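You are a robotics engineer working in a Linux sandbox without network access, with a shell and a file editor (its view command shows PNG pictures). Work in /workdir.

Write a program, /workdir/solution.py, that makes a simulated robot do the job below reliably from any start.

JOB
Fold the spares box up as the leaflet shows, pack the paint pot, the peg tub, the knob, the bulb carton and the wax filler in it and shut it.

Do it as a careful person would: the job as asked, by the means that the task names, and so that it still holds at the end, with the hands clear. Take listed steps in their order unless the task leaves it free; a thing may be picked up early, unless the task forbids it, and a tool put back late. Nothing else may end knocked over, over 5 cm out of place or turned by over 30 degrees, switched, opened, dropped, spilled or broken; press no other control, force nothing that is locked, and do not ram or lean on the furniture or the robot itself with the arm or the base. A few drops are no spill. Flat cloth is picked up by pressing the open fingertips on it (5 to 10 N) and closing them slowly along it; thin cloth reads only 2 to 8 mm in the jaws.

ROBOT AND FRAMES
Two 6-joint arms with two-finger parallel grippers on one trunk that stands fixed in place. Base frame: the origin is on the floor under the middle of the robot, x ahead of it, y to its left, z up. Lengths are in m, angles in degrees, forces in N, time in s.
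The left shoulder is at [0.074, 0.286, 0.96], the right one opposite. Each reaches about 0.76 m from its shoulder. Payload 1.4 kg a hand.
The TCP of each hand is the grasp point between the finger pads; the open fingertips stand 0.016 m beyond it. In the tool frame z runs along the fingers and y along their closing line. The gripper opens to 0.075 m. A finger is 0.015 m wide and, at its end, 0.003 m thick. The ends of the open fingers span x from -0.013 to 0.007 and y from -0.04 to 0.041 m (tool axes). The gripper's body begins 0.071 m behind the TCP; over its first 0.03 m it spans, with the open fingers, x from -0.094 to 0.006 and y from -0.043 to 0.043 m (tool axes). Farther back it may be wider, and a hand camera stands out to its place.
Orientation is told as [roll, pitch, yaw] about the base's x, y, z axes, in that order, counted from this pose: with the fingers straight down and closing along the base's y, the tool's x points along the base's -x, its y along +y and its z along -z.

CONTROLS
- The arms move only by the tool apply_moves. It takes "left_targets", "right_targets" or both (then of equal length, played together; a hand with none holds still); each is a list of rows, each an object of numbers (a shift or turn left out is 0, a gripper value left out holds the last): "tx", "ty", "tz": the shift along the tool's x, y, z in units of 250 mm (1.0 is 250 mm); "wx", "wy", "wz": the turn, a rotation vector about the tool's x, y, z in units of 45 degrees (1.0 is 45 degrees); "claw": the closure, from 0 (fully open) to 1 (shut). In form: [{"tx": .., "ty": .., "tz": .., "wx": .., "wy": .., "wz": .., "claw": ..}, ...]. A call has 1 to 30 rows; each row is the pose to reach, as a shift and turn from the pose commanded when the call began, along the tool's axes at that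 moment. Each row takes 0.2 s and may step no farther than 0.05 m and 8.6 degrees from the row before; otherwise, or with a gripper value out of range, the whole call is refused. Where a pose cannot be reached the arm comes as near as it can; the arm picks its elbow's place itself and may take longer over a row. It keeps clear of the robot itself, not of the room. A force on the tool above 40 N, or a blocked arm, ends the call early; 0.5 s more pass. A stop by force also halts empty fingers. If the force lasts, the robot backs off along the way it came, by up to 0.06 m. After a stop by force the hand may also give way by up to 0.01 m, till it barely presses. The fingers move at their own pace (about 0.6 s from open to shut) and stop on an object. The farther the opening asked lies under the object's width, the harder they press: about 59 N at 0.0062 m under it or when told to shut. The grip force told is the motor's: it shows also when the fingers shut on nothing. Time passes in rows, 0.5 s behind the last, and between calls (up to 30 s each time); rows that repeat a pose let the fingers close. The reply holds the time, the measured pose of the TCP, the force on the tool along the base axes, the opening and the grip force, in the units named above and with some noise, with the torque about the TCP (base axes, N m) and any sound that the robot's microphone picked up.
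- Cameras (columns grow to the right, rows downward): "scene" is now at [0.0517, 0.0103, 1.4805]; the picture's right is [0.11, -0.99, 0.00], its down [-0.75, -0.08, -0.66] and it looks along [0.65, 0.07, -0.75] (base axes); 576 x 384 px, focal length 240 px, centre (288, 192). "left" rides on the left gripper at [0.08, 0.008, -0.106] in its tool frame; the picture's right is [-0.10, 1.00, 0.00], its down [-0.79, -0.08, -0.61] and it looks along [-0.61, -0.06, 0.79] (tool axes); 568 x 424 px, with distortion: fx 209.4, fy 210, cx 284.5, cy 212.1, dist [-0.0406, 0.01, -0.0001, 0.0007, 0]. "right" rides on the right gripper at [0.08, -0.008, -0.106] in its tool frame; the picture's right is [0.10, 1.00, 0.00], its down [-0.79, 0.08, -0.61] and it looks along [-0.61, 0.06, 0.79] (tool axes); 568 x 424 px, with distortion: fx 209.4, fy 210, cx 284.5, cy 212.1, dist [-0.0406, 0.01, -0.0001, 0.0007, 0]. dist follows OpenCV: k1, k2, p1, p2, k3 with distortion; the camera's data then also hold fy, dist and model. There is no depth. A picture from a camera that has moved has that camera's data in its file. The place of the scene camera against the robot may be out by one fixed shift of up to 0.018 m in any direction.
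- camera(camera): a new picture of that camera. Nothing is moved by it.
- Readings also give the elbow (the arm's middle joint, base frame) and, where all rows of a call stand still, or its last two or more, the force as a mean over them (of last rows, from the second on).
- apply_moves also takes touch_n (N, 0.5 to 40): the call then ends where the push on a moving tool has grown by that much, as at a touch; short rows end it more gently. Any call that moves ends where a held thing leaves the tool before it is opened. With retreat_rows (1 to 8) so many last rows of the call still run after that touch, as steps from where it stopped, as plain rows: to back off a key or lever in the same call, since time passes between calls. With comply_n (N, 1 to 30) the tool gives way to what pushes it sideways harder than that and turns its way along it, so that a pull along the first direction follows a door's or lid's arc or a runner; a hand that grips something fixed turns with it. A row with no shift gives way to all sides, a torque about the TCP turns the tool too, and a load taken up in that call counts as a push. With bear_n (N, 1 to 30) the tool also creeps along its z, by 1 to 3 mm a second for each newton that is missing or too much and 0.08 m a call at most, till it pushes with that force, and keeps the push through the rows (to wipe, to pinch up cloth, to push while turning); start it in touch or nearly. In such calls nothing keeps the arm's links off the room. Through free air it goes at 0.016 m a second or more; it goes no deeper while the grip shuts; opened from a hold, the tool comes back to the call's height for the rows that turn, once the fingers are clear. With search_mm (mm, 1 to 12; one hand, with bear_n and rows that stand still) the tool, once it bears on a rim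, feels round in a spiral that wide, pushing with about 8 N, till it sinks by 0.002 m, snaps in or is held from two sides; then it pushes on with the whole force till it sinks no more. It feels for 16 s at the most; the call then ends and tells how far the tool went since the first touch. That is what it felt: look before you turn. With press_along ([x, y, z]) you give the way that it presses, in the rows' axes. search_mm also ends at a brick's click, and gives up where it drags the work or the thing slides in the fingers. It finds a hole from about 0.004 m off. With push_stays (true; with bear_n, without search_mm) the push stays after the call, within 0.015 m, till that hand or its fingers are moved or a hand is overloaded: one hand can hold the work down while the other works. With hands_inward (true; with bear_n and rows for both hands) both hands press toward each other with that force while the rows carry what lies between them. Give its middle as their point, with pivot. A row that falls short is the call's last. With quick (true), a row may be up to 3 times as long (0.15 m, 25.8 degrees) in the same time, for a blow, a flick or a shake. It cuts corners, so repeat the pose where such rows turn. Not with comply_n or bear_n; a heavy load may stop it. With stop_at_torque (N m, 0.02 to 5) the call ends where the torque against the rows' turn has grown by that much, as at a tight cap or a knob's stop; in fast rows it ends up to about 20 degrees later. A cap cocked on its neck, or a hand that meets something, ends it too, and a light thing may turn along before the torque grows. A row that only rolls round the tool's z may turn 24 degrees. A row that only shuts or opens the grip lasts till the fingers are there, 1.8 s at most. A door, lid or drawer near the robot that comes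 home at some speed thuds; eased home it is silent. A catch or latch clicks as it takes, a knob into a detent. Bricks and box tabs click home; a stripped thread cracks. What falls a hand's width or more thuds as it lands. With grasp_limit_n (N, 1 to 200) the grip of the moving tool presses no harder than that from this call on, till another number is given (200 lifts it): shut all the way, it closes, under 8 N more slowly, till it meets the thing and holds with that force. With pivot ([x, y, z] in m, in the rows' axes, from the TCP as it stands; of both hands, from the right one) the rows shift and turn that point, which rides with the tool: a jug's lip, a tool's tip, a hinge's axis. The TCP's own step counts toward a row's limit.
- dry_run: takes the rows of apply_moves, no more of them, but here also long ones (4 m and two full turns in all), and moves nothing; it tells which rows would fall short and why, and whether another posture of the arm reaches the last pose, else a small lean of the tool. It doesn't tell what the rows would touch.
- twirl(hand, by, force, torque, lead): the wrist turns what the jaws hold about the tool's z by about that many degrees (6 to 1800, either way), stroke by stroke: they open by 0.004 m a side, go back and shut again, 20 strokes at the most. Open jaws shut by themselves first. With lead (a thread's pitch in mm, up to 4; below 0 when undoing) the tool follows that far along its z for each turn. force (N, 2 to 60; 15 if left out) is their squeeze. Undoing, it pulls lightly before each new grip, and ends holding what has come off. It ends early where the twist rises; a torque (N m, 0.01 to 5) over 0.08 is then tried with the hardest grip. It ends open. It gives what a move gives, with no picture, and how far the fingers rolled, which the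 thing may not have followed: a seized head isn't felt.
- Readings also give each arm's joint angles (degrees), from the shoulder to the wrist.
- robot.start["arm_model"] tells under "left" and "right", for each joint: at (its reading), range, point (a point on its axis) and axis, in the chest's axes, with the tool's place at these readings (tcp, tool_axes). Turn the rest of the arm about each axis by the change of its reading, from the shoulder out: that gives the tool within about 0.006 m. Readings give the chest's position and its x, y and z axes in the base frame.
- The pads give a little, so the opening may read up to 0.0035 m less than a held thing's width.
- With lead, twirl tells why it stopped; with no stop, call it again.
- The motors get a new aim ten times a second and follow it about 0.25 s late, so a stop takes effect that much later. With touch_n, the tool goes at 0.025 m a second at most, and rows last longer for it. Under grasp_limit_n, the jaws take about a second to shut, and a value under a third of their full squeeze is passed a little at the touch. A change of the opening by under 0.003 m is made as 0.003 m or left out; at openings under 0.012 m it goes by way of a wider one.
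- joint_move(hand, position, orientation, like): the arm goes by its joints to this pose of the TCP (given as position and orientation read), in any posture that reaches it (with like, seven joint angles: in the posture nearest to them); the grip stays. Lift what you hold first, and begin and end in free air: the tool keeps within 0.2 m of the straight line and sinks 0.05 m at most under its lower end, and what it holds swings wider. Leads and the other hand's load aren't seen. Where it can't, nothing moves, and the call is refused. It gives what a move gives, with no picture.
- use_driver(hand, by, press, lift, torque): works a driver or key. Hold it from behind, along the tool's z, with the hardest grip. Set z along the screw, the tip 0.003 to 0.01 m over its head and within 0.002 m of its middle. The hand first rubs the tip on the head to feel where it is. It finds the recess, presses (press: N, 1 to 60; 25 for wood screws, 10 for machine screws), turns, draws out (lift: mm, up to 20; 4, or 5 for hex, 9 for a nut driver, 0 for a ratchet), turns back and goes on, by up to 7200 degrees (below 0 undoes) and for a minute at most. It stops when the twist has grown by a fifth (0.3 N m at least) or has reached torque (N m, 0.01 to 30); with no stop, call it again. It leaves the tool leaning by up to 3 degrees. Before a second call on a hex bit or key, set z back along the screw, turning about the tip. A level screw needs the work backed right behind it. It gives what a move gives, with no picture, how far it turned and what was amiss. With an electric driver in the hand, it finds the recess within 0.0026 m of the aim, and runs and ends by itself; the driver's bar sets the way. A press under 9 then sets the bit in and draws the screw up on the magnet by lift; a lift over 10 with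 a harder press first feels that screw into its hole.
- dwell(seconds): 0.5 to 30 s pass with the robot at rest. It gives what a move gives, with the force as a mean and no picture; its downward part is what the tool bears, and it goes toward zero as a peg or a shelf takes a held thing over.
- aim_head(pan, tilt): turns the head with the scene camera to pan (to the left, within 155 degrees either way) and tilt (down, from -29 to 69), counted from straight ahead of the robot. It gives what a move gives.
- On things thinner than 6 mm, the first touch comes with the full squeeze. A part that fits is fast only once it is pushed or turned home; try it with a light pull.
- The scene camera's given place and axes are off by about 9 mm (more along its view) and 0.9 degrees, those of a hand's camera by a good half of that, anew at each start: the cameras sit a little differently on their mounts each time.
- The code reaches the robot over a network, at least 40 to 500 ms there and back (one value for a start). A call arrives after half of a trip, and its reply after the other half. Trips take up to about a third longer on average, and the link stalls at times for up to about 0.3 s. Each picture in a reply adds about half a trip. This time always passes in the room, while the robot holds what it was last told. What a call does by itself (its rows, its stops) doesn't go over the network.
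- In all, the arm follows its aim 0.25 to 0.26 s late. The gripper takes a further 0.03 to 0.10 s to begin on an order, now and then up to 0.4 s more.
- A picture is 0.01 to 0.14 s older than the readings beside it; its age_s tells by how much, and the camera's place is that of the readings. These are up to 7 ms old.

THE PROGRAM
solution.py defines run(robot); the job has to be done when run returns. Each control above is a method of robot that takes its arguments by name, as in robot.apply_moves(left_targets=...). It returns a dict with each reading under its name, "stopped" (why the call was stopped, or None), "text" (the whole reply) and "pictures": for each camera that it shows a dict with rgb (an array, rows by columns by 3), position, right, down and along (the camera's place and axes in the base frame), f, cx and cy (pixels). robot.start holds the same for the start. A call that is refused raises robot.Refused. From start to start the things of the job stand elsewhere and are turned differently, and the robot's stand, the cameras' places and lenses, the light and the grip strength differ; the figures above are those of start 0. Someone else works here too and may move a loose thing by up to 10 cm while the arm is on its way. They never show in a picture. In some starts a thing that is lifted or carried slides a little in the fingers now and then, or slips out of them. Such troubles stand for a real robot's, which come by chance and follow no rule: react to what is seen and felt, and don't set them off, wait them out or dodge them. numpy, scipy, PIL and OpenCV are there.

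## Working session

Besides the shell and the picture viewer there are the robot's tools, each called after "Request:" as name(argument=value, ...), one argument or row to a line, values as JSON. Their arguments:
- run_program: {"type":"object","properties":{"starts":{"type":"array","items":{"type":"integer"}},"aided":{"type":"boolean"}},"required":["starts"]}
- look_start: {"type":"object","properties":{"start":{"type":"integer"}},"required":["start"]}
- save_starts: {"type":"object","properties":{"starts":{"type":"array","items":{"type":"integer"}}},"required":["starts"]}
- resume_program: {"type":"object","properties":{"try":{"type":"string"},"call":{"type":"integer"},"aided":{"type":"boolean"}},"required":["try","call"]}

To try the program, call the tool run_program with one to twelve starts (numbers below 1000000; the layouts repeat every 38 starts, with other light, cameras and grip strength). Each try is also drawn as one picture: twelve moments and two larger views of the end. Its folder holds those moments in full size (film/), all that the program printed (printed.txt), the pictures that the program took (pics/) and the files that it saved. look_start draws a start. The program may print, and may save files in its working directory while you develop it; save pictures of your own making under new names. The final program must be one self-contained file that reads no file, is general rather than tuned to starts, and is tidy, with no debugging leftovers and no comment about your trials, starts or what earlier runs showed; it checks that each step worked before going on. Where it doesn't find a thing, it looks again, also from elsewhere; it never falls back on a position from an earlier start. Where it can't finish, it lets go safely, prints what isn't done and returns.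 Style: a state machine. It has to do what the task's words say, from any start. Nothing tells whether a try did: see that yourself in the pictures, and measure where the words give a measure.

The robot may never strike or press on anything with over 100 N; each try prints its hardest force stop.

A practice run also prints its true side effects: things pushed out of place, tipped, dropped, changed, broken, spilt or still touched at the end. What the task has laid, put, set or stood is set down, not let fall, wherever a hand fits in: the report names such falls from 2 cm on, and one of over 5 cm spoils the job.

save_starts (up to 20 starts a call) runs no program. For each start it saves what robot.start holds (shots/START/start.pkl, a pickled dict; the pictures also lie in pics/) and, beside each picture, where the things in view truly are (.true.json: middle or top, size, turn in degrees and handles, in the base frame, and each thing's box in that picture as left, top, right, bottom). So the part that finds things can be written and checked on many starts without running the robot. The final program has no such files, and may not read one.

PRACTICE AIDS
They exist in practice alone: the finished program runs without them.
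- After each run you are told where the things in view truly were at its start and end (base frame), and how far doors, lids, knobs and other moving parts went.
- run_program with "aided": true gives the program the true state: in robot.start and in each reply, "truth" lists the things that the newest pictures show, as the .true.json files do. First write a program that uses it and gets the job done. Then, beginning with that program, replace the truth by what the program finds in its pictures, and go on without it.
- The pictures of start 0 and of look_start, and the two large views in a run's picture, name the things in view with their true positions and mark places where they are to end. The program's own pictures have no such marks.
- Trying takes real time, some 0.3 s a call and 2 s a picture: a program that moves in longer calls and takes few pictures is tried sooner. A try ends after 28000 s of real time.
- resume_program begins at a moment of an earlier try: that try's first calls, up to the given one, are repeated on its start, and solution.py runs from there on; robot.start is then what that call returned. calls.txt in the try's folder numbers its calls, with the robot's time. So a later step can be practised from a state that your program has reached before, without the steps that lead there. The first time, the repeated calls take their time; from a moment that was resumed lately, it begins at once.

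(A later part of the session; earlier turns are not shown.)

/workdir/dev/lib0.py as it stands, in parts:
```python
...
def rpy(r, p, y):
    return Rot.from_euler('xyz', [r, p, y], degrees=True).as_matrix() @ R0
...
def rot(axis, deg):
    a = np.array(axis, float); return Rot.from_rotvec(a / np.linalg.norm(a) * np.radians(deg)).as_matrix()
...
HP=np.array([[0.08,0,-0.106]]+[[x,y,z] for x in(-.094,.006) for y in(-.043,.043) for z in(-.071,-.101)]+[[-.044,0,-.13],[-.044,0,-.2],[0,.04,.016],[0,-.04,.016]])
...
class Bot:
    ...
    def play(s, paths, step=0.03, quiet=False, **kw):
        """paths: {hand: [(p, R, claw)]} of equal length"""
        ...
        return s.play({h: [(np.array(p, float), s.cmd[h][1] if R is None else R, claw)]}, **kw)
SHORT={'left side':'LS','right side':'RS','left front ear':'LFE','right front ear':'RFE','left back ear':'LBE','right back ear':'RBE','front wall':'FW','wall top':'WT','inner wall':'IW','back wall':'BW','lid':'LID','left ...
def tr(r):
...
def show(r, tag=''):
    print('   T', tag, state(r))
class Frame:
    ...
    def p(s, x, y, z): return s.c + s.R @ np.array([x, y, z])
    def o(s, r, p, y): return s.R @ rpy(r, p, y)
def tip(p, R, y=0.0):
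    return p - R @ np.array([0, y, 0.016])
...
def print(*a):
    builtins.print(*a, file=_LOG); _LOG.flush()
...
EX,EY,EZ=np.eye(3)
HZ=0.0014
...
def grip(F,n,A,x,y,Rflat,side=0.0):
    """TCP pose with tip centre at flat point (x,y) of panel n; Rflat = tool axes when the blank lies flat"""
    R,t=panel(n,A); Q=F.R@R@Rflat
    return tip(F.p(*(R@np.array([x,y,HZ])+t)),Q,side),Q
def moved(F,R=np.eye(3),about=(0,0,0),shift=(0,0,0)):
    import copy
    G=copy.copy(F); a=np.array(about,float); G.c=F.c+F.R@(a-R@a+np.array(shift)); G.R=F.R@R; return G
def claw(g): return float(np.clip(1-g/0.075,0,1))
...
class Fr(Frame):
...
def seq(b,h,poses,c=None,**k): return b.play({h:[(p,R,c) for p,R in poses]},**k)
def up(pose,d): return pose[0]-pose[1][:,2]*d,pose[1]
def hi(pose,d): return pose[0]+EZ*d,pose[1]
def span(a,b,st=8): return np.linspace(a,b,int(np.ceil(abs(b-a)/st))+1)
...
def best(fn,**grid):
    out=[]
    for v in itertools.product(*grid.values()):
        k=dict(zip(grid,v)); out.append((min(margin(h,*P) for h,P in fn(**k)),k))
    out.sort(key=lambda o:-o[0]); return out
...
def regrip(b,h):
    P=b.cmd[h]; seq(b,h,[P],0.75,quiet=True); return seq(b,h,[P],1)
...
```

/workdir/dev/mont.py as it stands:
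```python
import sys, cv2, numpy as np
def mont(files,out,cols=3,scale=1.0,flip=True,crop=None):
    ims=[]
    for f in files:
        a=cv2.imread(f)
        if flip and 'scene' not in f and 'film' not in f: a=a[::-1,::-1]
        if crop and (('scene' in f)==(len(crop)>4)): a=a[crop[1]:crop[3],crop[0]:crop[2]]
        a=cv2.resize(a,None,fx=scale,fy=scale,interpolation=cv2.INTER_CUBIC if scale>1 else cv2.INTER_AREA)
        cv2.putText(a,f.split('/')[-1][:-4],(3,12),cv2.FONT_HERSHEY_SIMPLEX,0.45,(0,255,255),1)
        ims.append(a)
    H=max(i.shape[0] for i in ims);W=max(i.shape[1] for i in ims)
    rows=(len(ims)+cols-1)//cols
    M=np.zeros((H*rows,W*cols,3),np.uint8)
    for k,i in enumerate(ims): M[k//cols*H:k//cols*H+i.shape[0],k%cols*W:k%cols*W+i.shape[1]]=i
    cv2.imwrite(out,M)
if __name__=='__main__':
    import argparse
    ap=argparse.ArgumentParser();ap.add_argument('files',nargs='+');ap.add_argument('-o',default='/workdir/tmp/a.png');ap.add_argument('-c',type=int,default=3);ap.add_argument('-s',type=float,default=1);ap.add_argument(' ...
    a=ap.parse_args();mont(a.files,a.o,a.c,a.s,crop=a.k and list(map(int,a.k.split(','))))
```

View /workdir/tmp/b.png

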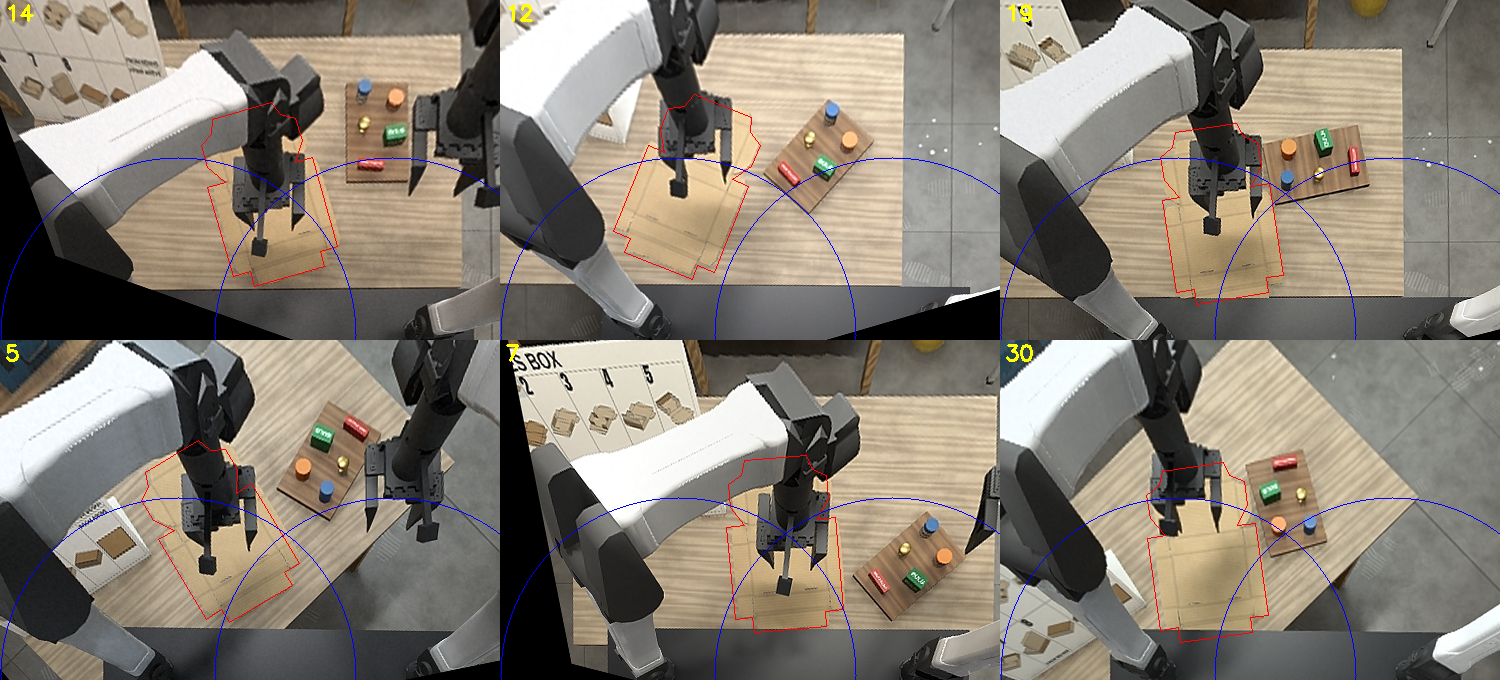

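```bash
cd /workdir && cat >> dev/lib0.py <<'E'
def fwall(F,y=-0.03,z=0.022,pit=0,k=-90):
    R=F.o(0,pit,0)@rot(EZ,k); return tip(F.p(-0.0735,y,z),R),R
def flap(F,n,a,beta=-25,r=0.018,x=None):
    if n=='TUCK': return grip(F,n,{n:a},0.267+r,x or 0,rot(EZ,-90)@rot(EX,-90)@rpy(0,beta,0))
    g=1 if n=='LW' else -1
    return grip(F,n,{n:a},x or 0.21,g*(0.1018+r),rot(EX,-90*g)@rpy(0,beta,0))
def nose(F,a): return moved(F,rot(EY,-a),(-0.078,0,0))
E
cat dev/lib0.py - > solution.py <<'E'
def run(robot):
    b = Bot(robot); b.lax=5
    cam=lambda c: robot.camera(camera=c)
    L,Rr='left','right'
    F=Fr(0.417,0.014,-3)
    seq(b,Rr,[fwall(F)],0.6); seq(b,Rr,[fwall(F)],1,grasp_limit_n=200)
    G=Fr(0.345,-0.02,60)
    seq(b,Rr,[hi(fwall(F),0.01),hi(fwall(Fr(0.37,0.0,20)),0.01),hi(fwall(G),0.01),fwall(G)]); regrip(b,Rr)
    show(cam('scene')); cam(Rr)
    N=nose(G,6); seq(b,Rr,[fwall(N)])
    print(best(lambda beta:[(L,flap(G,'TUCK',a,beta)) for a in (45,90,145)],beta=[-10,-20,-30]))
    T=lambda F,a:flap(F,'TUCK',a,-20)
    P=(T(N,0)[0],T(G,45)[1])
    seq(b,L,[hi(b.cmd[L],0.03),hi(up(P,0.06),0.03),up(P,0.06)],0); show(cam(L)); 
    seq(b,L,[P],0); show(cam(L)); show(cam('scene'))
    seq(b,L,[P],1); show(cam(L))
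    b.play({L:[(*T(G,45),None)],Rr:[(*fwall(G),None)]})
    seq(b,L,[T(G,a) for a in span(45,145)]); robot.dwell(seconds=6);show(cam('scene'))
    seq(b,L,[T(G,a) for a in span(135,90)]); P=b.cmd[L]; seq(b,L,[P],0.6); seq(b,L,[hi(P,0.06)]);show(cam('scene'))
E
HOME_POSE=1 python3 dev/fake.py 14 && cat log.txt | cut -c1-250
```

```text
1 r [342 -12 778] lag [0 0 0] [0 0 0] F [ 0 -1  0] g30.0  ([0.395, 0.037, 0.741], -74.0, 0) 
2 r [342 -12 778] lag [0 0 0] [0 0 0] F [ 0 -1  0] g0.0  
3 r [334 -99 778] lag [0 0 0] [0 0 0] F [ 0 -1  0] g0.0  
5 r [334 -99 778] lag [0 0 0] [0 0 0] F [ 0 -1  0] g0.0  
   T  
8 r [ 332 -102  778] lag [0 0 0] [0 0 0] F [ 0 -1  0] g0.0  
[(np.float64(35.79178235113814), {'beta': -30}), (np.float64(28.405577682355272), {'beta': -20}), (np.float64(4.702961005734849), {'beta': -10})]
9 l [491 285 821] lag [0 0 0] [0 0 0] F [0 0 1] g75.0  
   T  
11 l [489 241 781] lag [0 0 0] [0 0 0] F [0 0 1] g75.0  
   T  
   T  
14 l [489 241 781] lag [0 0 0] [0 0 0] F [0 0 1] g0.0  
   T  
16 l [485 234 765] lag [0 0 0] [0 0 0] F [0 0 1] g0.0  
16 r [334 -99 778] lag [0 0 0] [0 0 0] F [ 0 -1  0] g0.0  
17 l [460 191 760] lag [0 0 0] [0 0 0] F [0 0 1] g0.0  
   T  
20 l [474 214 774] lag [0 0 0] [0 0 0] F [0 0 1] g0.0  
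21 l [474 214 774] lag [0 0 0] [0 0 0] F [0 0 1] g30.0  
22 l [474 214 834] lag [0 0 0] [0 0 0] F [0 0 1] g30.0  
   T  
```

Request:
resume_program(
  try="039_start14",
  call=348,
  aided=true,
)

```text
start 14: the program ran to its end; ended at 649 s after 23 calls; force stops 0; side effects: spares front is still touched; spares inner is still touched; picture: runs/040_start14/film.png
truly, at the start (base frame, m): spares box middle [0.395, 0.037, 0.741], turned -74.0 degrees; paint pot middle [0.708, -0.201, 0.77], turned -90.0 degrees; spares box inside top [0.396, 0.037, 0.743], turned -74.0 degrees; peg tub middle [0.686, -0.285, 0.765], turned -90.0 degrees; knob middle [0.621, -0.201, 0.766], turned -90.0 degrees; bulb carton middle [0.591, -0.283, 0.768], turned -82.0 degrees; wax filler middle [0.518, -0.221, 0.762], turned -95.0 degrees; spares box wall top middle [0.272, 0.002, 0.741], turned to -0.0 degrees (shut 90.0, open 0.0); spares box front wall middle [0.298, 0.009, 0.741], turned to -0.0 degrees (shut 90.0, open 0.0); spares box inner wall middle [0.247, -0.006, 0.741], turned to 0.0 degrees (shut 90.0, open 0.0); spares box left front ear middle [0.26, 0.133, 0.741], turned to -0.0 degrees (shut 90.0, open 0.0); spares box right front ear middle [0.332, -0.116, 0.741], turned to -0.0 degrees (shut 90.0, open 0.0); spares box left side middle [0.358, 0.162, 0.741], turned to 0.0 degrees (shut 90.0, open 0.0); spares box right side middle [0.431, -0.088, 0.741], turned to 0.0 degrees (shut 90.0, open 0.0); spares box back wall middle [0.491, 0.065, 0.741], turned to -0.0 degrees (shut 90.0, open 0.0); spares box left back ear middle [0.454, 0.189, 0.741], turned to 0.0 degrees (shut 90.0, open 0.0)
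truly, at the end (base frame, m): spares box middle [0.348, -0.024, 0.742], turned -33.0 degrees; paint pot middle [0.708, -0.201, 0.77], turned -90.0 degrees; spares box inside top [0.349, -0.022, 0.743], turned -33.0 degrees; peg tub middle [0.686, -0.285, 0.765], turned -90.0 degrees; knob middle [0.621, -0.201, 0.766], turned -90.0 degrees; bulb carton middle [0.591, -0.283, 0.768], turned -82.0 degrees; wax filler middle [0.518, -0.221, 0.762], turned -95.0 degrees; spares box wall top middle [0.309, -0.085, 0.79], turned to 78.3 degrees (shut 90.0, open 0.0); spares box right front ear middle [0.373, -0.127, 0.766], turned to 90.0 degrees (shut 90.0, open 0.0); spares box inner wall middle [0.31, -0.082, 0.767], turned to 102.2 degrees (shut 90.0, open 0.0); spares box front wall middle [0.306, -0.088, 0.766], turned to 90.5 degrees (shut 90.0, open 0.0); spares box lid flap middle [0.504, 0.216, 0.742], turned to 0.2 degrees (shut 90.0, open 0.0); spares box right side middle [0.438, -0.082, 0.765], turned to 88.8 degrees (shut 90.0, open 0.0); spares box lid middle [0.454, 0.14, 0.741], turned to -0.0 degrees (shut 90.0, open 0.0); spares box left lid wing middle [0.355, 0.208, 0.742], turned to 1.3 degrees (shut 90.0, open 0.0); spares box right back ear middle [0.459, -0.002, 0.765], turned to 78.3 degrees (shut 90.0, open 0.0)
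truly, parts that move: spares box wall top turns from 90 (shut) to 0 (open) degrees: -0 at the start, -0 to 81.6 on the way, 78.3 at the end; spares box front wall turns from 90 (shut) to 0 (open) degrees: -0 at the start, -0 to 90.5 on the way, 90.5 at the end; spares box inner wall turns from 90 (shut) to 0 (open) degrees: 0 at the start, 0 to 110.3 on the way, 102.2 at the end; spares box left front ear turns from 90 (shut) to 0 (open) degrees: -0 at the start, -0 to 90 on the way, 89.6 at the end; spares box right front ear turns from 90 (shut) to 0 (open) degrees: -0 at the start, -0 to 90 on the way, 90 at the end; spares box left side turns from 90 (shut) to 0 (open) degrees: 0 at the start, 0 to 88.8 on the way, 88.8 at the end; spares box right side turns from 90 (shut) to 0 (open) degrees: 0 at the start, 0 to 88.8 on the way, 88.8 at the end; spares box back wall turns from 90 (shut) to 0 (open) degrees: -0 at the start, -1.6 to 0.2 on the way, 0.2 at the end
```

```bash
cd /workdir && cat runs/040*/log.txt; ls runs/040*/pics; python3 dev/mont.py runs/040*/pics/*.png -c 3 -s 0.8
```

```text
623 r [341 -12 777] lag [1 0 1] [0 0 0] F [0 0 0] g30.5  ([0.417, 0.014, 0.742], -93.0, 0) FW=90 IW=98 LFE=90 LS=89 RBE=78 RFE=90 RS=89 WT=81
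624 r [341 -12 777] lag [1 0 1] [0 0 0] F [0 0 0] g8.6  ([0.421, 0.01, 0.742], -96.0, 0) FW=90 IW=99 LFE=90 LS=89 RBE=78 RFE=90 RS=89 WT=81
626 r [337 -95 785] lag [-3 -4 -7] [-1  1  1] F [0 0 2] g8.6  ([0.346, -0.024, 0.748], -33.0, 3) FW=90 IW=99 LFE=90 LW=1 LS=89 RBE=78 RFE=90 RS=89 WT=81
628 r [336 -94 785] lag [-2 -5 -7] [-1  1  0] F [ 1 -1  3] g8.9  ([0.347, -0.024, 0.742], -33.0, 0) FW=90 IW=101 LFE=90 LW=1 LS=89 RBE=78 RFE=90 RS=89 WT=80
   T  FW=90 IW=101 LFE=90 LW=1 LS=89 RBE=78 RFE=90 RS=89 WT=80
629 r [335 -97 786] lag [-3 -6 -8] [-1  1  1] F [2 1 3] g8.6  ([0.346, -0.025, 0.746], -33.0, 4) FW=90 IW=102 LFE=90 LW=1 LS=89 RBE=78 RFE=90 RS=89 WT=78
[(np.float64(35.79178235113814), {'beta': -30}), (np.float64(28.405577682355272), {'beta': -20}), (np.float64(4.702961005734849), {'beta': -10})]
632 l [495 288 825] lag [-3 -2 -4] [0 1 0] F [2 0 1] g74.8  FW=90 IW=102 LFE=90 LS=89 RBE=78 RFE=90 RS=89 WT=78
   T  FW=90 IW=102 LS=89 RBE=78 RFE=90 RS=89 WT=78
633 l [492 248 782] lag [-3 -7 -1] [0 1 0] F [2 4 3] g74.8  ([0.346, -0.025, 0.746], -33.0, 3) FW=90 IW=102 LW=1 RBE=78 RFE=90 RS=89 WT=78
   T  FW=90 IW=102 LW=1 RBE=78 RFE=90 RS=89 WT=78
   T  FW=90 IW=102 LW=1 RBE=78 RFE=90 RS=89 WT=78
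634 l [491 245 780] lag [-2 -4  1] [0 0 0] F [ 0  0 -1] g0.0  FW=90 IW=102 LW=1 LID=-1 RBE=78 RFE=90 RS=89 WT=78
   T  FW=90 IW=102 LW=1 LID=-1 RBE=78 RFE=90 RS=89 WT=78
635 l [487 238 767] lag [-2 -4 -2] [0 1 0] F [0 0 1] g0.0  ([0.348, -0.024, 0.742], -33.0, 0) FW=90 IW=102 LW=1 RBE=78 RFE=90 RS=89 WT=78
635 r [337 -94 785] lag [-3 -5 -7] [-2  1  0] F [-2 -2  1] g8.6  FW=90 IW=102 LW=1 RBE=78 RFE=90 RS=89 WT=78
638 l [462 194 762] lag [-2 -3 -1] [0 0 0] F [-1  2  2] g0.0  FW=90 IW=102 LW=1 RFE=90 RS=89 WT=78
   T  FW=90 IW=102 LW=1 RFE=90 RS=89 WT=78
647 l [478 214 779] lag [-4  0 -4] [0 1 0] F [ 0 -1 -1] g0.0  FW=90 IW=102 LW=1 RBE=78 RFE=90 RS=89 WT=78
648 l [477 214 778] lag [-4  0 -4] [0 1 0] F [-1  0  0] g30.0  FW=90 IW=102 LW=1 RBE=78 RFE=90 RS=89 WT=78
649 l [477 214 833] lag [-3  0  2] [0 0 0] F [ 0 -1 -1] g30.0  FW=90 IW=102 LW=1 RBE=78 RFE=90 RS=89 WT=78
   T  FW=90 IW=102 LW=1 RBE=78 RFE=90 RS=89 WT=78
407_right.json
407_right.png
413_scene.json
413_scene.png
414_right.json
414_right.png
417_left.json
417_left.png
419_left.json
419_left.png
420_scene.json
420_scene.png
422_left.json
422_left.png
426_scene.json
426_scene.png
430_scene.json
430_scene.png
```

View /workdir/tmp/a.png

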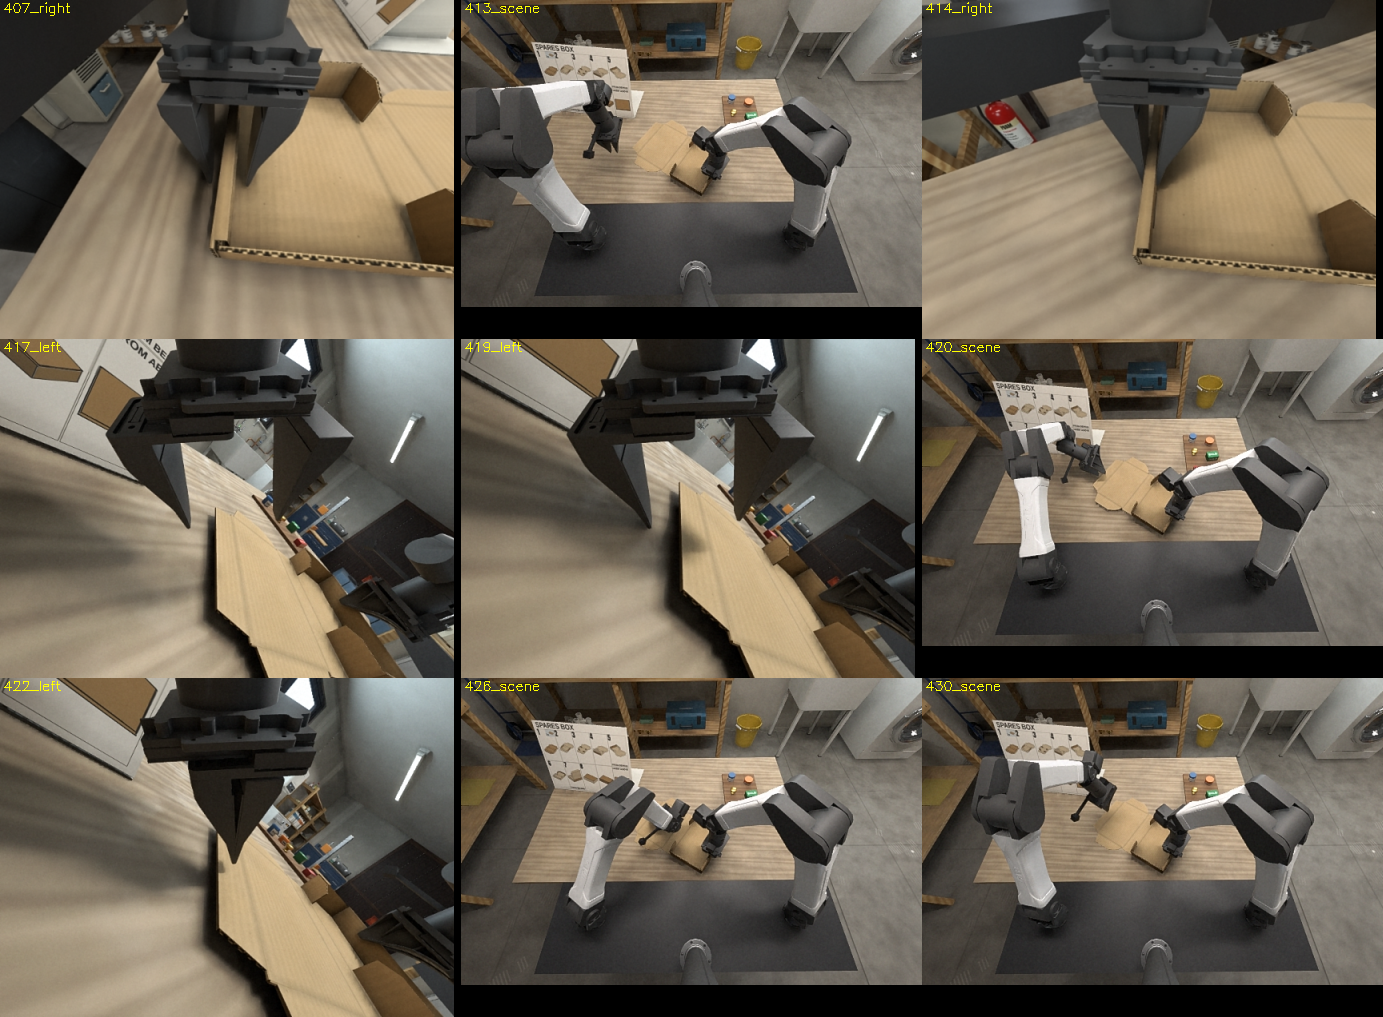

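```bash
cd /workdir && sed -i "s/'left lid wing':'LW'/'lid flap':'TUCK','left lid wing':'LW'/" dev/lib0.py && cat >> dev/lib0.py <<'E'
def wedge(b,F,h,n,holder,HP,beta=-20):
    """lower finger under the raised flap n, holder lowers to pose HP, take"""
    R=flap(F,n,42,beta)[1]; g=0.06; y=-g/2*np.sign(R[2,1]); off=0
    def at(u,z):
        p,Q=flap(F,n,0,beta,r=u); return tip(p+Q[:,2]*0.016+EZ*(z-HZ)+off,R,y),R
    seq(b,h,[at(0.07,0.06),at(0.07,0.018)],claw(g),quiet=True); seq(b,h,[at(0.07,-0.02)],step=0.004,touch_n=4,quiet=True)
    off=EZ*(b.cmd[h][0]-at(0.07,0)[0])[2]; print('off',off)
    seq(b,h,[at(0.018,0.002)],step=0.01); b.r.camera(camera=h)
    seq(b,holder,[HP])
    g=0.03; y=-g/2*np.sign(R[2,1])
    seq(b,h,[at(0.014,0.02),at(0.006,0.02)],claw(g),step=0.008)
    P=flap(F,n,45,beta); return seq(b,h,[(P[0]+off*0.5,P[1])],1)
def twist(b,F,h,n,top=145,beta=-20):
    seq(b,h,[flap(F,n,a,beta) for a in span(45,top)]); b.r.dwell(seconds=6); show(b.r.camera(camera='scene'))
    seq(b,h,[flap(F,n,a,beta) for a in span(top-10,90)])
E
grep -n camera runs/040*/calls.txt | tail -9; cat dev/lib0.py - > solution.py <<'E'
def run(robot):
    b = Bot(robot); b.lax=5
    cam=lambda c: robot.camera(camera=c)
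    L,Rr='left','right'
    G0=Fr(0.345,-0.02,60); G=Fr(0.347,-0.024,57)
    b.cmd[Rr]=fwall(nose(G0,6))
    wedge(b,G,L,'TUCK',Rr,fwall(G0)); cam(L)
    twist(b,G,L,'TUCK')
    P=b.cmd[L]; seq(b,L,[P],0.6); seq(b,L,[hi(P,0.06)]);show(cam('scene'))
    G0=Fr(0.345,0.03,5)
    seq(b,L,[(np.array([0.36,0.35,0.9]),rpy(0,0,0))])
    seq(b,Rr,[hi(b.cmd[Rr],0.01),hi(fwall(G0),0.01),fwall(G0)]); regrip(b,Rr)
    G=Frame(cam('scene')); seq(b,Rr,[fwall(nose(G0,7))])
    wedge(b,G,L,'LW',Rr,fwall(G0),-25); cam(L)
    twist(b,G,L,'LW',beta=-25)
    P=b.cmd[L]; seq(b,L,[P],0.6); show(cam('scene'))
E
HOME_POSE=1 python3 dev/fake.py 14 solution.py "d['spares box'].update(centre=[.345,.03,.74],yaw=-85)" && grep -c . log.txt
```

```text
348:348 622.0 s camera
354:354 628.3 s camera
355:355 628.4 s camera
358:358 631.6 s camera
360:360 632.7 s camera
361:361 632.8 s camera
363:363 634.1 s camera
367:367 645.0 s camera
371:371 649.2 s cameraTraceback (most recent call last):
  File "/workdir/dev/fake.py", line 32, in <module>
    runpy.run_path(sys.argv[2] if len(sys.argv)>2 else "/workdir/solution.py")["run"](f)
    ~~~~~~~~~~~~~~~~~~~~~~~~~~~~~~~~~~~~~~~~~~~~~~~~~~~~~~~~~~~~~~~~~~~~~~~~~~~~~~~~~^^^
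  File "solution.py", line 216, in run
    wedge(b,G,L,'TUCK',Rr,fwall(G0)); cam(L)
    ~~~~~^^^^^^^^^^^^^^^^^^^^^^^^^^^
  File "solution.py", line 200, in wedge
    seq(b,h,[at(0.07,0.06),at(0.07,0.018)],claw(g),quiet=True); seq(b,h,[at(0.07,-0.02)],step=0.004,touch_n=4,quiet=True)
    ~~~^^^^^^^^^^^^^^^^^^^^^^^^^^^^^^^^^^^^^^^^^^^^^^^^^^^^^^^
  File "solution.py", line 157, in seq
    def seq(b,h,poses,c=None,**k): return b.play({h:[(p,R,c) for p,R in poses]},**k)
                                          ~~~~~~^^^^^^^^^^^^^^^^^^^^^^^^^^^^^^^^^^^^
  File "solution.py", line 65, in play
    print('UNREACHABLE', h, m, [(p, to_rpy(R), ik(h, p, R)) for p, R, c in dense[h] if margin(h, p, R) < 0][0]); raise RuntimeError('unreachable')
                                                                                                                 ^^^^^^^^^^^^^^^^^^^^^^^^^^^^^^^^^
RuntimeError: unreachable
```

```bash
cd /workdir && tail -3 log.txt | cut -c1-300
```

```text
UNREACHABLE left -99 (array([0.5211, 0.2541, 0.8324]), array([-49.7653, -13.2297, -17.8647]), None)
```

```bash
cd /workdir && sed -i "s/wedge(b,G,L,'TUCK',Rr,fwall(G0))/wedge(b,G,L,'TUCK',Rr,fwall(G0),-30)/; s/twist(b,G,L,'TUCK')/twist(b,G,L,'TUCK',beta=-30)/" solution.py && HOME_POSE=1 python3 dev/fake.py 14 solution.py "d['spares box'].update(centre=[.345,.03,.74],yaw=-85)" 2>&1 | tail -1;  tail -2 log.txt | cut -c1-200
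```

```text
RuntimeError: unreachable
28 l [537 172 754] lag [0 0 0] [0 0 0] F [0 0 1] g0.0  
UNREACHABLE left -99 (array([0.5404, 0.1285, 0.7664]), array([ 42.4052, -18.9995, -11.5589]), None)
```

```bash
cd /workdir && cat dev/lib0.py - > tmp/s.py <<'E'
import builtins
for n,h,o in (('LW','left','right'),('RW','right','left'),('RW','left','right'),('TUCK','left','right')):
  for psi in (-15,0,15,30,45,60,75,90):
    def fn(x,y,beta,k):
        F=Fr(x,y,psi)
        return [(h,flap(F,n,a,beta,x=0.2 if n!='TUCK' else 0)) for a in (42,90,145)]+[(h,up(flap(F,n,42,beta,x=0.2 if n!='TUCK' else 0),0.06)),(o,fwall(F,y=0,k=k))]
    r=best(fn,x=[.3,.33,.36],y=[-.05,0,.05,.1,.15],beta=[-40,-30,-20] if h[0].upper()==n[0] or n=='TUCK' else [-40,-30,-20],k=[-90,90])
    builtins.print(n,h,psi,[(int(m),*k.values()) for m,k in r[:3]], sum(m>10 for m,k in r))
E
cd tmp && python3 s.py
```

```text
LW left -15 [(31, 0.36, 0.05, -40, -90), (28, 0.36, 0, -40, -90), (26, 0.33, 0, -40, -90)] 11
LW left 0 [(26, 0.36, 0.1, -40, -90), (26, 0.36, 0.1, -30, -90), (25, 0.36, 0.05, -40, -90)] 9
LW left 15 [(24, 0.36, 0.1, -40, -90), (24, 0.36, 0.05, -40, -90), (20, 0.36, 0.1, -30, -90)] 5
LW left 30 [(23, 0.36, 0.15, -40, -90), (20, 0.36, 0.15, -30, -90), (18, 0.36, 0.1, -40, -90)] 3
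LW left 45 [(10, 0.33, 0.15, -30, 90), (7, 0.36, 0.15, -30, -90), (7, 0.36, 0.15, -30, 90)] 1
LW left 60 [(-4, 0.36, 0.15, -30, -90), (-4, 0.36, 0.15, -30, 90), (-5, 0.36, 0.15, -20, -90)] 0
LW left 75 [(-24, 0.36, -0.05, -20, -90), (-24, 0.36, -0.05, -20, 90), (-24, 0.36, 0, -20, -90)] 0
LW left 90 [(-27, 0.3, 0.05, -40, -90), (-27, 0.3, 0.05, -40, 90), (-27, 0.3, 0.1, -40, -90)] 0
RW right -15 [(24, 0.36, -0.05, -40, 90), (4, 0.33, -0.05, -40, 90), (4, 0.33, 0, -40, 90)] 1
RW right 0 [(25, 0.36, -0.05, -40, 90), (24, 0.33, -0.05, -40, 90), (24, 0.33, 0, -40, 90)] 5
RW right 15 [(31, 0.36, -0.05, -40, 90), (28, 0.36, 0, -40, 90), (26, 0.33, -0.05, -40, 90)] 6
RW right 30 [(36, 0.36, 0, -40, 90), (26, 0.36, -0.05, -40, 90), (26, 0.33, -0.05, -40, 90)] 8
RW right 45 [(21, 0.33, -0.05, -40, 90), (21, 0.33, 0, -40, 90), (-6, 0.3, -0.05, -40, 90)] 2
RW right 60 [(-4, 0.3, -0.05, -40, 90), (-24, 0.3, -0.05, -40, -90), (-99, 0.3, -0.05, -30, -90)] 0
RW right 75 [(-99, 0.3, -0.05, -40, -90), (-99, 0.3, -0.05, -40, 90), (-99, 0.3, -0.05, -30, -90)] 0
RW right 90 [(-99, 0.3, -0.05, -40, -90), (-99, 0.3, -0.05, -40, 90), (-99, 0.3, -0.05, -30, -90)] 0
RW left -15 [(-49, 0.36, 0.15, -40, 90), (-53, 0.33, 0.15, -40, 90), (-56, 0.3, 0.15, -40, 90)] 0
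RW left 0 [(-99, 0.3, -0.05, -40, -90), (-99, 0.3, -0.05, -40, 90), (-99, 0.3, -0.05, -30, -90)] 0
RW left 15 [(-99, 0.3, -0.05, -40, -90), (-99, 0.3, -0.05, -40, 90), (-99, 0.3, -0.05, -30, -90)] 0
RW left 30 [(-99, 0.3, -0.05, -40, -90), (-99, 0.3, -0.05, -40, 90), (-99, 0.3, -0.05, -30, -90)] 0
RW left 45 [(-99, 0.3, -0.05, -40, -90), (-99, 0.3, -0.05, -40, 90), (-99, 0.3, -0.05, -30, -90)] 0
RW left 60 [(-99, 0.3, -0.05, -40, -90), (-99, 0.3, -0.05, -40, 90), (-99, 0.3, -0.05, -30, -90)] 0
RW left 75 [(-99, 0.3, -0.05, -40, -90), (-99, 0.3, -0.05, -40, 90), (-99, 0.3, -0.05, -30, -90)] 0
RW left 90 [(-99, 0.3, -0.05, -40, -90), (-99, 0.3, -0.05, -40, 90), (-99, 0.3, -0.05, -30, -90)] 0
TUCK left -15 [(-99, 0.3, -0.05, -40, -90), (-99, 0.3, -0.05, -40, 90), (-99, 0.3, -0.05, -30, -90)] 0
TUCK left 0 [(-99, 0.3, -0.05, -40, -90), (-99, 0.3, -0.05, -40, 90), (-99, 0.3, -0.05, -30, -90)] 0
TUCK left 15 [(-99, 0.3, -0.05, -40, -90), (-99, 0.3, -0.05, -40, 90), (-99, 0.3, -0.05, -30, -90)] 0
TUCK left 30 [(-99, 0.3, -0.05, -40, -90), (-99, 0.3, -0.05, -40, 90), (-99, 0.3, -0.05, -30, -90)] 0
TUCK left 45 [(21, 0.33, -0.05, -40, 90), (15, 0.36, -0.05, -40, -90), (15, 0.36, -0.05, -40, 90)] 4
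TUCK left 60 [(33, 0.36, -0.05, -30, 90), (29, 0.36, -0.05, -40, 90), (28, 0.36, 0, -40, 90)] 19
TUCK left 75 [(33, 0.36, 0.05, -30, 90), (32, 0.33, 0.05, -30, 90), (31, 0.36, 0, -30, 90)] 26
TUCK left 90 [(21, 0.36, -0.05, -20, 90), (21, 0.36, 0, -20, 90), (21, 0.36, 0.05, -20, 90)] 5
```

```bash
cd /workdir && cat dev/lib0.py - > tmp/s.py <<'E'
import builtins
for n,h,o in (('LW','left','right'),('RW','right','left'),('RW','right','right'),('TUCK','left','right'),('TUCK','right','left')):
 if h==o: continue
 for th in (25,40,55):
  out=[]
  for psi in (-30,-15,0,15,30,45,60,75):
    def fn(x,y,beta,k,fall):
        F=Fr(x,y,psi); N=nose(F,th); xx=0.2 if n!='TUCK' else 0
        if n=='TUCK' and h=='right': beta=-beta
        N2=nose(F,th-fall)
        return [(h,flap(N,n,20,beta,x=xx)),(h,flap(nose(F,th-fall/2),n,85,beta,x=xx)),(h,flap(N2,n,145,beta,x=xx)),(h,up(flap(N,n,20,beta,x=xx),0.05)),(o,fwall(N,y=0,k=k)),(o,fwall(N2,y=0,k=k))]
    r=best(fn,x=[.33,.37,.41,.45],y=[-.05,0,.05,.1,.15],beta=[-40,-20,0],k=[-90,90],fall=[0] if n!='TUCK' else [0,th-15])
    out.append((psi,sum(m>10 for m,k in r),(int(r[0][0]),*r[0][1].values())))
  builtins.print(n,h,th,[o for o in out if o[1]])
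E
cd tmp && python3 s.py
```

```text
LW left 25 [(-30, np.int64(7), (22, 0.41, -0.05, -40, -90, 0)), (-15, np.int64(7), (22, 0.45, 0, -40, -90, 0)), (0, np.int64(2), (10, 0.41, 0.1, -20, -90, 0)), (15, np.int64(1), (13, 0.41, 0.15, -20, -90, 0))]
LW left 40 []
LW left 55 []
RW right 25 [(15, np.int64(6), (22, 0.45, 0, -40, 90, 0)), (30, np.int64(9), (22, 0.41, 0.05, -40, 90, 0)), (45, np.int64(1), (12, 0.37, 0.05, -40, 90, 0))]
RW right 40 [(30, np.int64(2), (14, 0.45, 0.1, -40, 90, 0))]
RW right 55 [(30, np.int64(1), (11, 0.45, 0.15, -20, 90, 0))]
TUCK left 25 [(45, np.int64(2), (11, 0.37, -0.05, -40, 90, 0)), (60, np.int64(22), (33, 0.45, -0.05, -40, 90, 10)), (75, np.int64(39), (32, 0.45, 0.05, -40, 90, 10))]
TUCK left 40 [(45, np.int64(4), (12, 0.41, -0.05, -40, -90, 25)), (60, np.int64(17), (36, 0.45, -0.05, -40, 90, 25)), (75, np.int64(20), (33, 0.45, 0.05, -40, 90, 25))]
TUCK left 55 [(45, np.int64(3), (15, 0.41, 0, -40, 90, 40)), (60, np.int64(16), (28, 0.45, -0.05, -40, 90, 40)), (75, np.int64(14), (33, 0.45, 0.05, -40, 90, 40))]
TUCK right 25 []
TUCK right 40 []
TUCK right 55 []
```

```bash
cd /workdir && sed -i "s/G0=Fr(0.345,0.03,5)/G0=Fr(0.345,0.04,-3)/; s/fwall(G0),-25); cam(L)/fwall(G0),-38); cam(L)/; s/twist(b,G,L,'LW',beta=-25)/twist(b,G,L,'LW',beta=-38)/" solution.py && HOME_POSE=1 python3 dev/fake.py 14 solution.py "d['spares box'].update(centre=[.345,.04,.74],yaw=-93)" 2>&1 | tail -1;  tail -2 log.txt | cut -c1-200
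```

```text
34 l [550 131 772] lag [0 0 0] [0 0 0] F [0 0 1] g30.0  
   T  
```

Request:
resume_program(
  try="040_start14",
  call=358,
  aided=true,
)

```text
start 14: the program ran to its end; ended at 673 s after 30 calls; force stops 0; side effects: spares front is still touched; spares inner is still touched; spares left dust is still touched; picture: runs/041_start14/film.png
truly, at the start (base frame, m): spares box middle [0.395, 0.037, 0.741], turned -74.0 degrees; paint pot middle [0.708, -0.201, 0.77], turned -90.0 degrees; spares box inside top [0.396, 0.037, 0.743], turned -74.0 degrees; peg tub middle [0.686, -0.285, 0.765], turned -90.0 degrees; knob middle [0.621, -0.201, 0.766], turned -90.0 degrees; bulb carton middle [0.591, -0.283, 0.768], turned -82.0 degrees; wax filler middle [0.518, -0.221, 0.762], turned -95.0 degrees; spares box wall top middle [0.272, 0.002, 0.741], turned to -0.0 degrees (shut 90.0, open 0.0); spares box front wall middle [0.298, 0.009, 0.741], turned to -0.0 degrees (shut 90.0, open 0.0); spares box inner wall middle [0.247, -0.006, 0.741], turned to 0.0 degrees (shut 90.0, open 0.0); spares box left front ear middle [0.26, 0.133, 0.741], turned to -0.0 degrees (shut 90.0, open 0.0); spares box right front ear middle [0.332, -0.116, 0.741], turned to -0.0 degrees (shut 90.0, open 0.0); spares box left side middle [0.358, 0.162, 0.741], turned to 0.0 degrees (shut 90.0, open 0.0); spares box right side middle [0.431, -0.088, 0.741], turned to 0.0 degrees (shut 90.0, open 0.0); spares box back wall middle [0.491, 0.065, 0.741], turned to -0.0 degrees (shut 90.0, open 0.0); spares box left back ear middle [0.454, 0.189, 0.741], turned to 0.0 degrees (shut 90.0, open 0.0)
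truly, at the end (base frame, m): spares box middle [0.355, 0.036, 0.743], turned -97.0 degrees; paint pot middle [0.708, -0.201, 0.77], turned -90.0 degrees; spares box inside top [0.357, 0.035, 0.745], turned -97.0 degrees; peg tub middle [0.686, -0.285, 0.765], turned -90.0 degrees; knob middle [0.621, -0.201, 0.766], turned -90.0 degrees; bulb carton middle [0.591, -0.283, 0.768], turned -82.0 degrees; wax filler middle [0.518, -0.221, 0.762], turned -95.0 degrees; spares box left lid wing middle [0.563, 0.106, 0.758], turned to 118.7 degrees (shut 90.0, open 0.0); spares box wall top middle [0.282, 0.044, 0.791], turned to 78.4 degrees (shut 90.0, open 0.0); spares box inner wall middle [0.285, 0.044, 0.768], turned to 102.0 degrees (shut 90.0, open 0.0); spares box front wall middle [0.278, 0.044, 0.767], turned to 89.6 degrees (shut 90.0, open 0.0); spares box right front ear middle [0.273, -0.033, 0.767], turned to 89.6 degrees (shut 90.0, open 0.0); spares box lid middle [0.549, 0.013, 0.742], turned to 0.2 degrees (shut 90.0, open 0.0); spares box right side middle [0.343, -0.071, 0.767], turned to 88.8 degrees (shut 90.0, open 0.0); spares box lid flap middle [0.622, 0.005, 0.761], turned to 83.8 degrees (shut 90.0, open 0.0); spares box left back ear middle [0.441, 0.107, 0.768], turned to 80.8 degrees (shut 90.0, open 0.0)
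truly, parts that move: spares box wall top turns from 90 (shut) to 0 (open) degrees: -0 at the start, -0 to 81.3 on the way, 78.4 at the end; spares box front wall turns from 90 (shut) to 0 (open) degrees: -0 at the start, -0 to 90.5 on the way, 89.6 at the end; spares box inner wall turns from 90 (shut) to 0 (open) degrees: 0 at the start, 0 to 102.5 on the way, 102 at the end; spares box left front ear turns from 90 (shut) to 0 (open) degrees: -0 at the start, -0 to 90 on the way, 89.6 at the end; spares box right front ear turns from 90 (shut) to 0 (open) degrees: -0 at the start, -0 to 90 on the way, 89.6 at the end; spares box left side turns from 90 (shut) to 0 (open) degrees: 0 at the start, 0 to 88.8 on the way, 88.8 at the end; spares box right side turns from 90 (shut) to 0 (open) degrees: 0 at the start, 0 to 88.8 on the way, 88.8 at the end; spares box back wall turns from 90 (shut) to 0 (open) degrees: -0 at the start, -1.5 to 4.3 on the way, 4.3 at the end
```

```bash
cd /workdir && cat runs/041*/log.txt | sed 's/FW=90 //; s/LFE=90 //; s/RFE=90 //; s/RBE=78 //; s/LS=89 //; s/RS=89 //'; python3 dev/mont.py runs/041*/pics/*.png -c 4 -s 0.6
```

```text
off [0.     0.     0.0121]
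636 l [492 215 784] lag [-2 -3  2] [0 0 0] F [2 1 0] g59.9  ([0.346, -0.026, 0.746], -33.0, 3) IW=102 LW=1 RW=1 WT=78
637 r [336 -95 787] lag [-1 -3 -9] [-1  1  1] F [-1 -2  0] g8.6  ([0.346, -0.026, 0.743], -33.0, 1) IW=102 LW=1 LID=3 WT=78
638 l [493 214 789] lag [-4 -5  4] [-1  1  0] F [ 6  2 -2] g30.0  ([0.346, -0.027, 0.743], -33.0, 1) IW=102 LW=1 LID=6 WT=78
639 l [497 218 779] lag [ 1  5 -9] [1 0 0] F [-1  0  1] g2.2  ([0.347, -0.026, 0.743], -34.0, 1) IW=102 LW=1 LID=6 TUCK=37 WT=78
643 l [473 177 763] lag [-2  5 -4] [1 0 1] F [0 0 2] g1.9  ([0.348, -0.027, 0.743], -34.0, 1) IW=102 LW=1 LID=1 TUCK=143 RW=1 WT=78
   T  IW=102 LW=1 LID=1 TUCK=143 RW=1 WT=78
652 l [485 202 777] lag [ 1  2 -3] [0 0 0] F [-3  0  0] g1.9  ([0.347, -0.026, 0.743], -33.0, 1) IW=102 LW=1 LID=1 TUCK=90 RW=1 WT=78
652 l [485 202 777] lag [ 1  2 -4] [0 0 0] F [ 1  0 -1] g30.0  IW=102 LW=1 TUCK=84 RW=1 WT=78
654 l [484 200 832] lag [2 4 2] [0 0 0] F [ 3  0 -1] g30.0  IW=102 LW=1 TUCK=84 WT=78
   T  IW=102 LW=1 TUCK=84 WT=78
656 l [358 346 899] lag [3 5 1] [ 1 -1  0] F [-3  0  0] g30.0  ([0.347, -0.025, 0.743], -33.0, 1) BW=1 IW=102 LBE=81 WT=78
658 r [274  20 788] lag [ -4  -6 -10] [-1  1  1] F [ 0 -1 -1] g8.6  ([0.357, 0.037, 0.746], -96.0, 2) BW=-1 IW=102 LBE=81 WT=78
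660 r [274  20 786] lag [-4 -6 -8] [-1  1  1] F [ 0 -1  0] g8.6  ([0.358, 0.037, 0.743], -96.0, 1) BW=-1 IW=102 LBE=81 WT=79
661 r [269  21 787] lag [-3 -7 -9] [-1  0  1] F [2 4 0] g8.6  ([0.357, 0.037, 0.751], -96.0, 7) BW=-1 IW=102 LBE=81 WT=79
off [0.     0.     0.0084]
667 l [568 126 779] lag [ 0 -1  2] [0 0 0] F [0 0 1] g59.9  ([0.357, 0.036, 0.751], -96.0, 7) IW=102 LBE=81 LW=1 TUCK=84 WT=79
668 r [272  20 788] lag [ -1  -6 -10] [-1  0  1] F [-1 -1  0] g8.6  ([0.355, 0.038, 0.745], -96.0, 1) BW=4 IW=102 LBE=81 LW=2 LID=2 TUCK=84 WT=79
669 l [569 129 778] lag [-1 -7  9] [-1 -1 -1] F [ 2  0 -2] g30.2  ([0.354, 0.034, 0.745], -97.0, 2) IW=101 LBE=81 LW=4 LID=4 TUCK=84 WT=79
670 l [570 136 770] lag [ 0  3 -3] [0 1 0] F [1 0 0] g2.2  ([0.355, 0.035, 0.744], -97.0, 1) IW=102 LBE=81 LW=45 LID=-1 TUCK=84 WT=79
   ODD ['left hand out of reach, approached as far as the arm can: row 12 (row 12: the arm would meet the other arm; short by 0.005 m and 10.0 degrees)']
```

View /workdir/tmp/a.png

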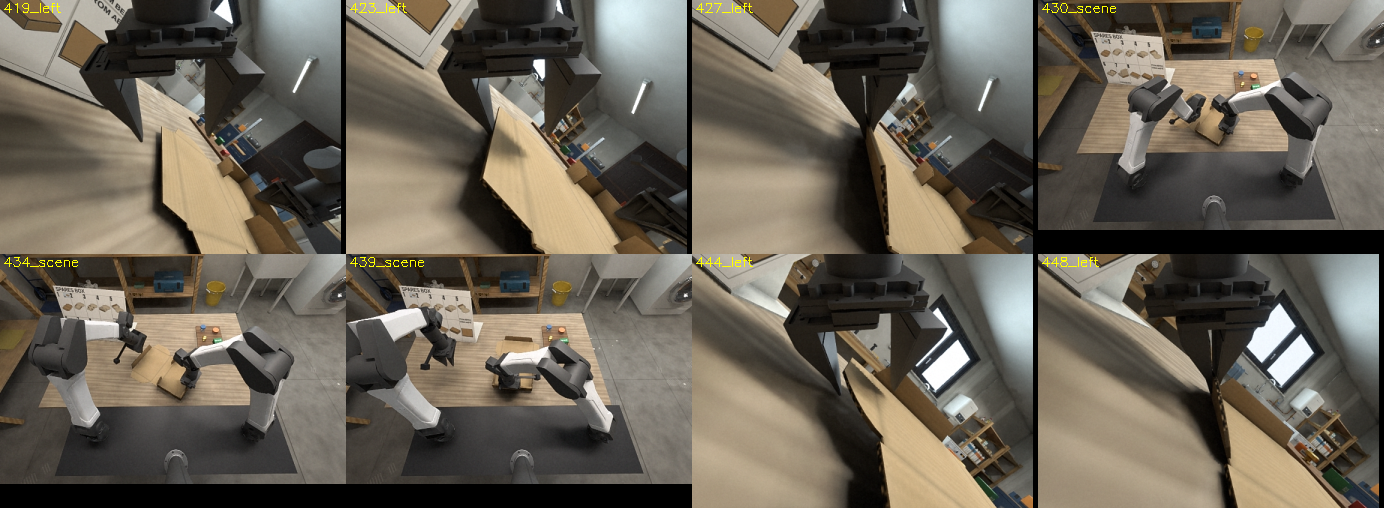

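```bash
cd /workdir && grep -n camera runs/041*/calls.txt | tail -2; cat dev/lib0.py - > solution.py <<'E'
def run(robot):
    b = Bot(robot); b.lax=5
    cam=lambda c: robot.camera(camera=c)
    L,Rr='left','right'
    G=Fr(0.357,0.037,-6)
    P=b.cmd[Rr]; seq(b,Rr,[P],0.6); seq(b,Rr,[hi(P,0.07),(np.array([0.36,-0.3,0.9]),rpy(0,0,-20))])
    twist(b,G,L,'LW',beta=-38)
    H=Fr(0.35,-0.01,15)
    seq(b,L,[flap(G,'LW',90,-38),flap(H,'LW',90,-38)]); regrip(b,L); G=Frame(cam('scene'))
    seq(b,L,[flap(nose(H,6),'LW',80,-38)]); show(cam('scene'))
    wedge(b,G,Rr,'RW',L,flap(H,'LW',85,-38),-38); cam(Rr)
    P=b.cmd[L]; seq(b,L,[P],0.6); seq(b,L,[hi(P,0.06),(np.array([0.36,0.35,0.9]),rpy(0,0,0))])
    twist(b,G,Rr,'RW',beta=-38)
    P=b.cmd[Rr]; seq(b,Rr,[P],0.6); show(cam('scene'))
E
HOME_POSE=1 python3 dev/fake.py 14 solution.py "d['spares box'].update(centre=[.35,-.01,.74],yaw=-75)" 2>&1 | tail -1;  tail -2 log.txt | cut -c1-200
```

```text
383:383 667.5 s camera
387:387 670.3 s camera
27 r [570 -57 772] lag [0 0 0] [0 0 0] F [ 0 -1  0] g30.0  
   T  
```

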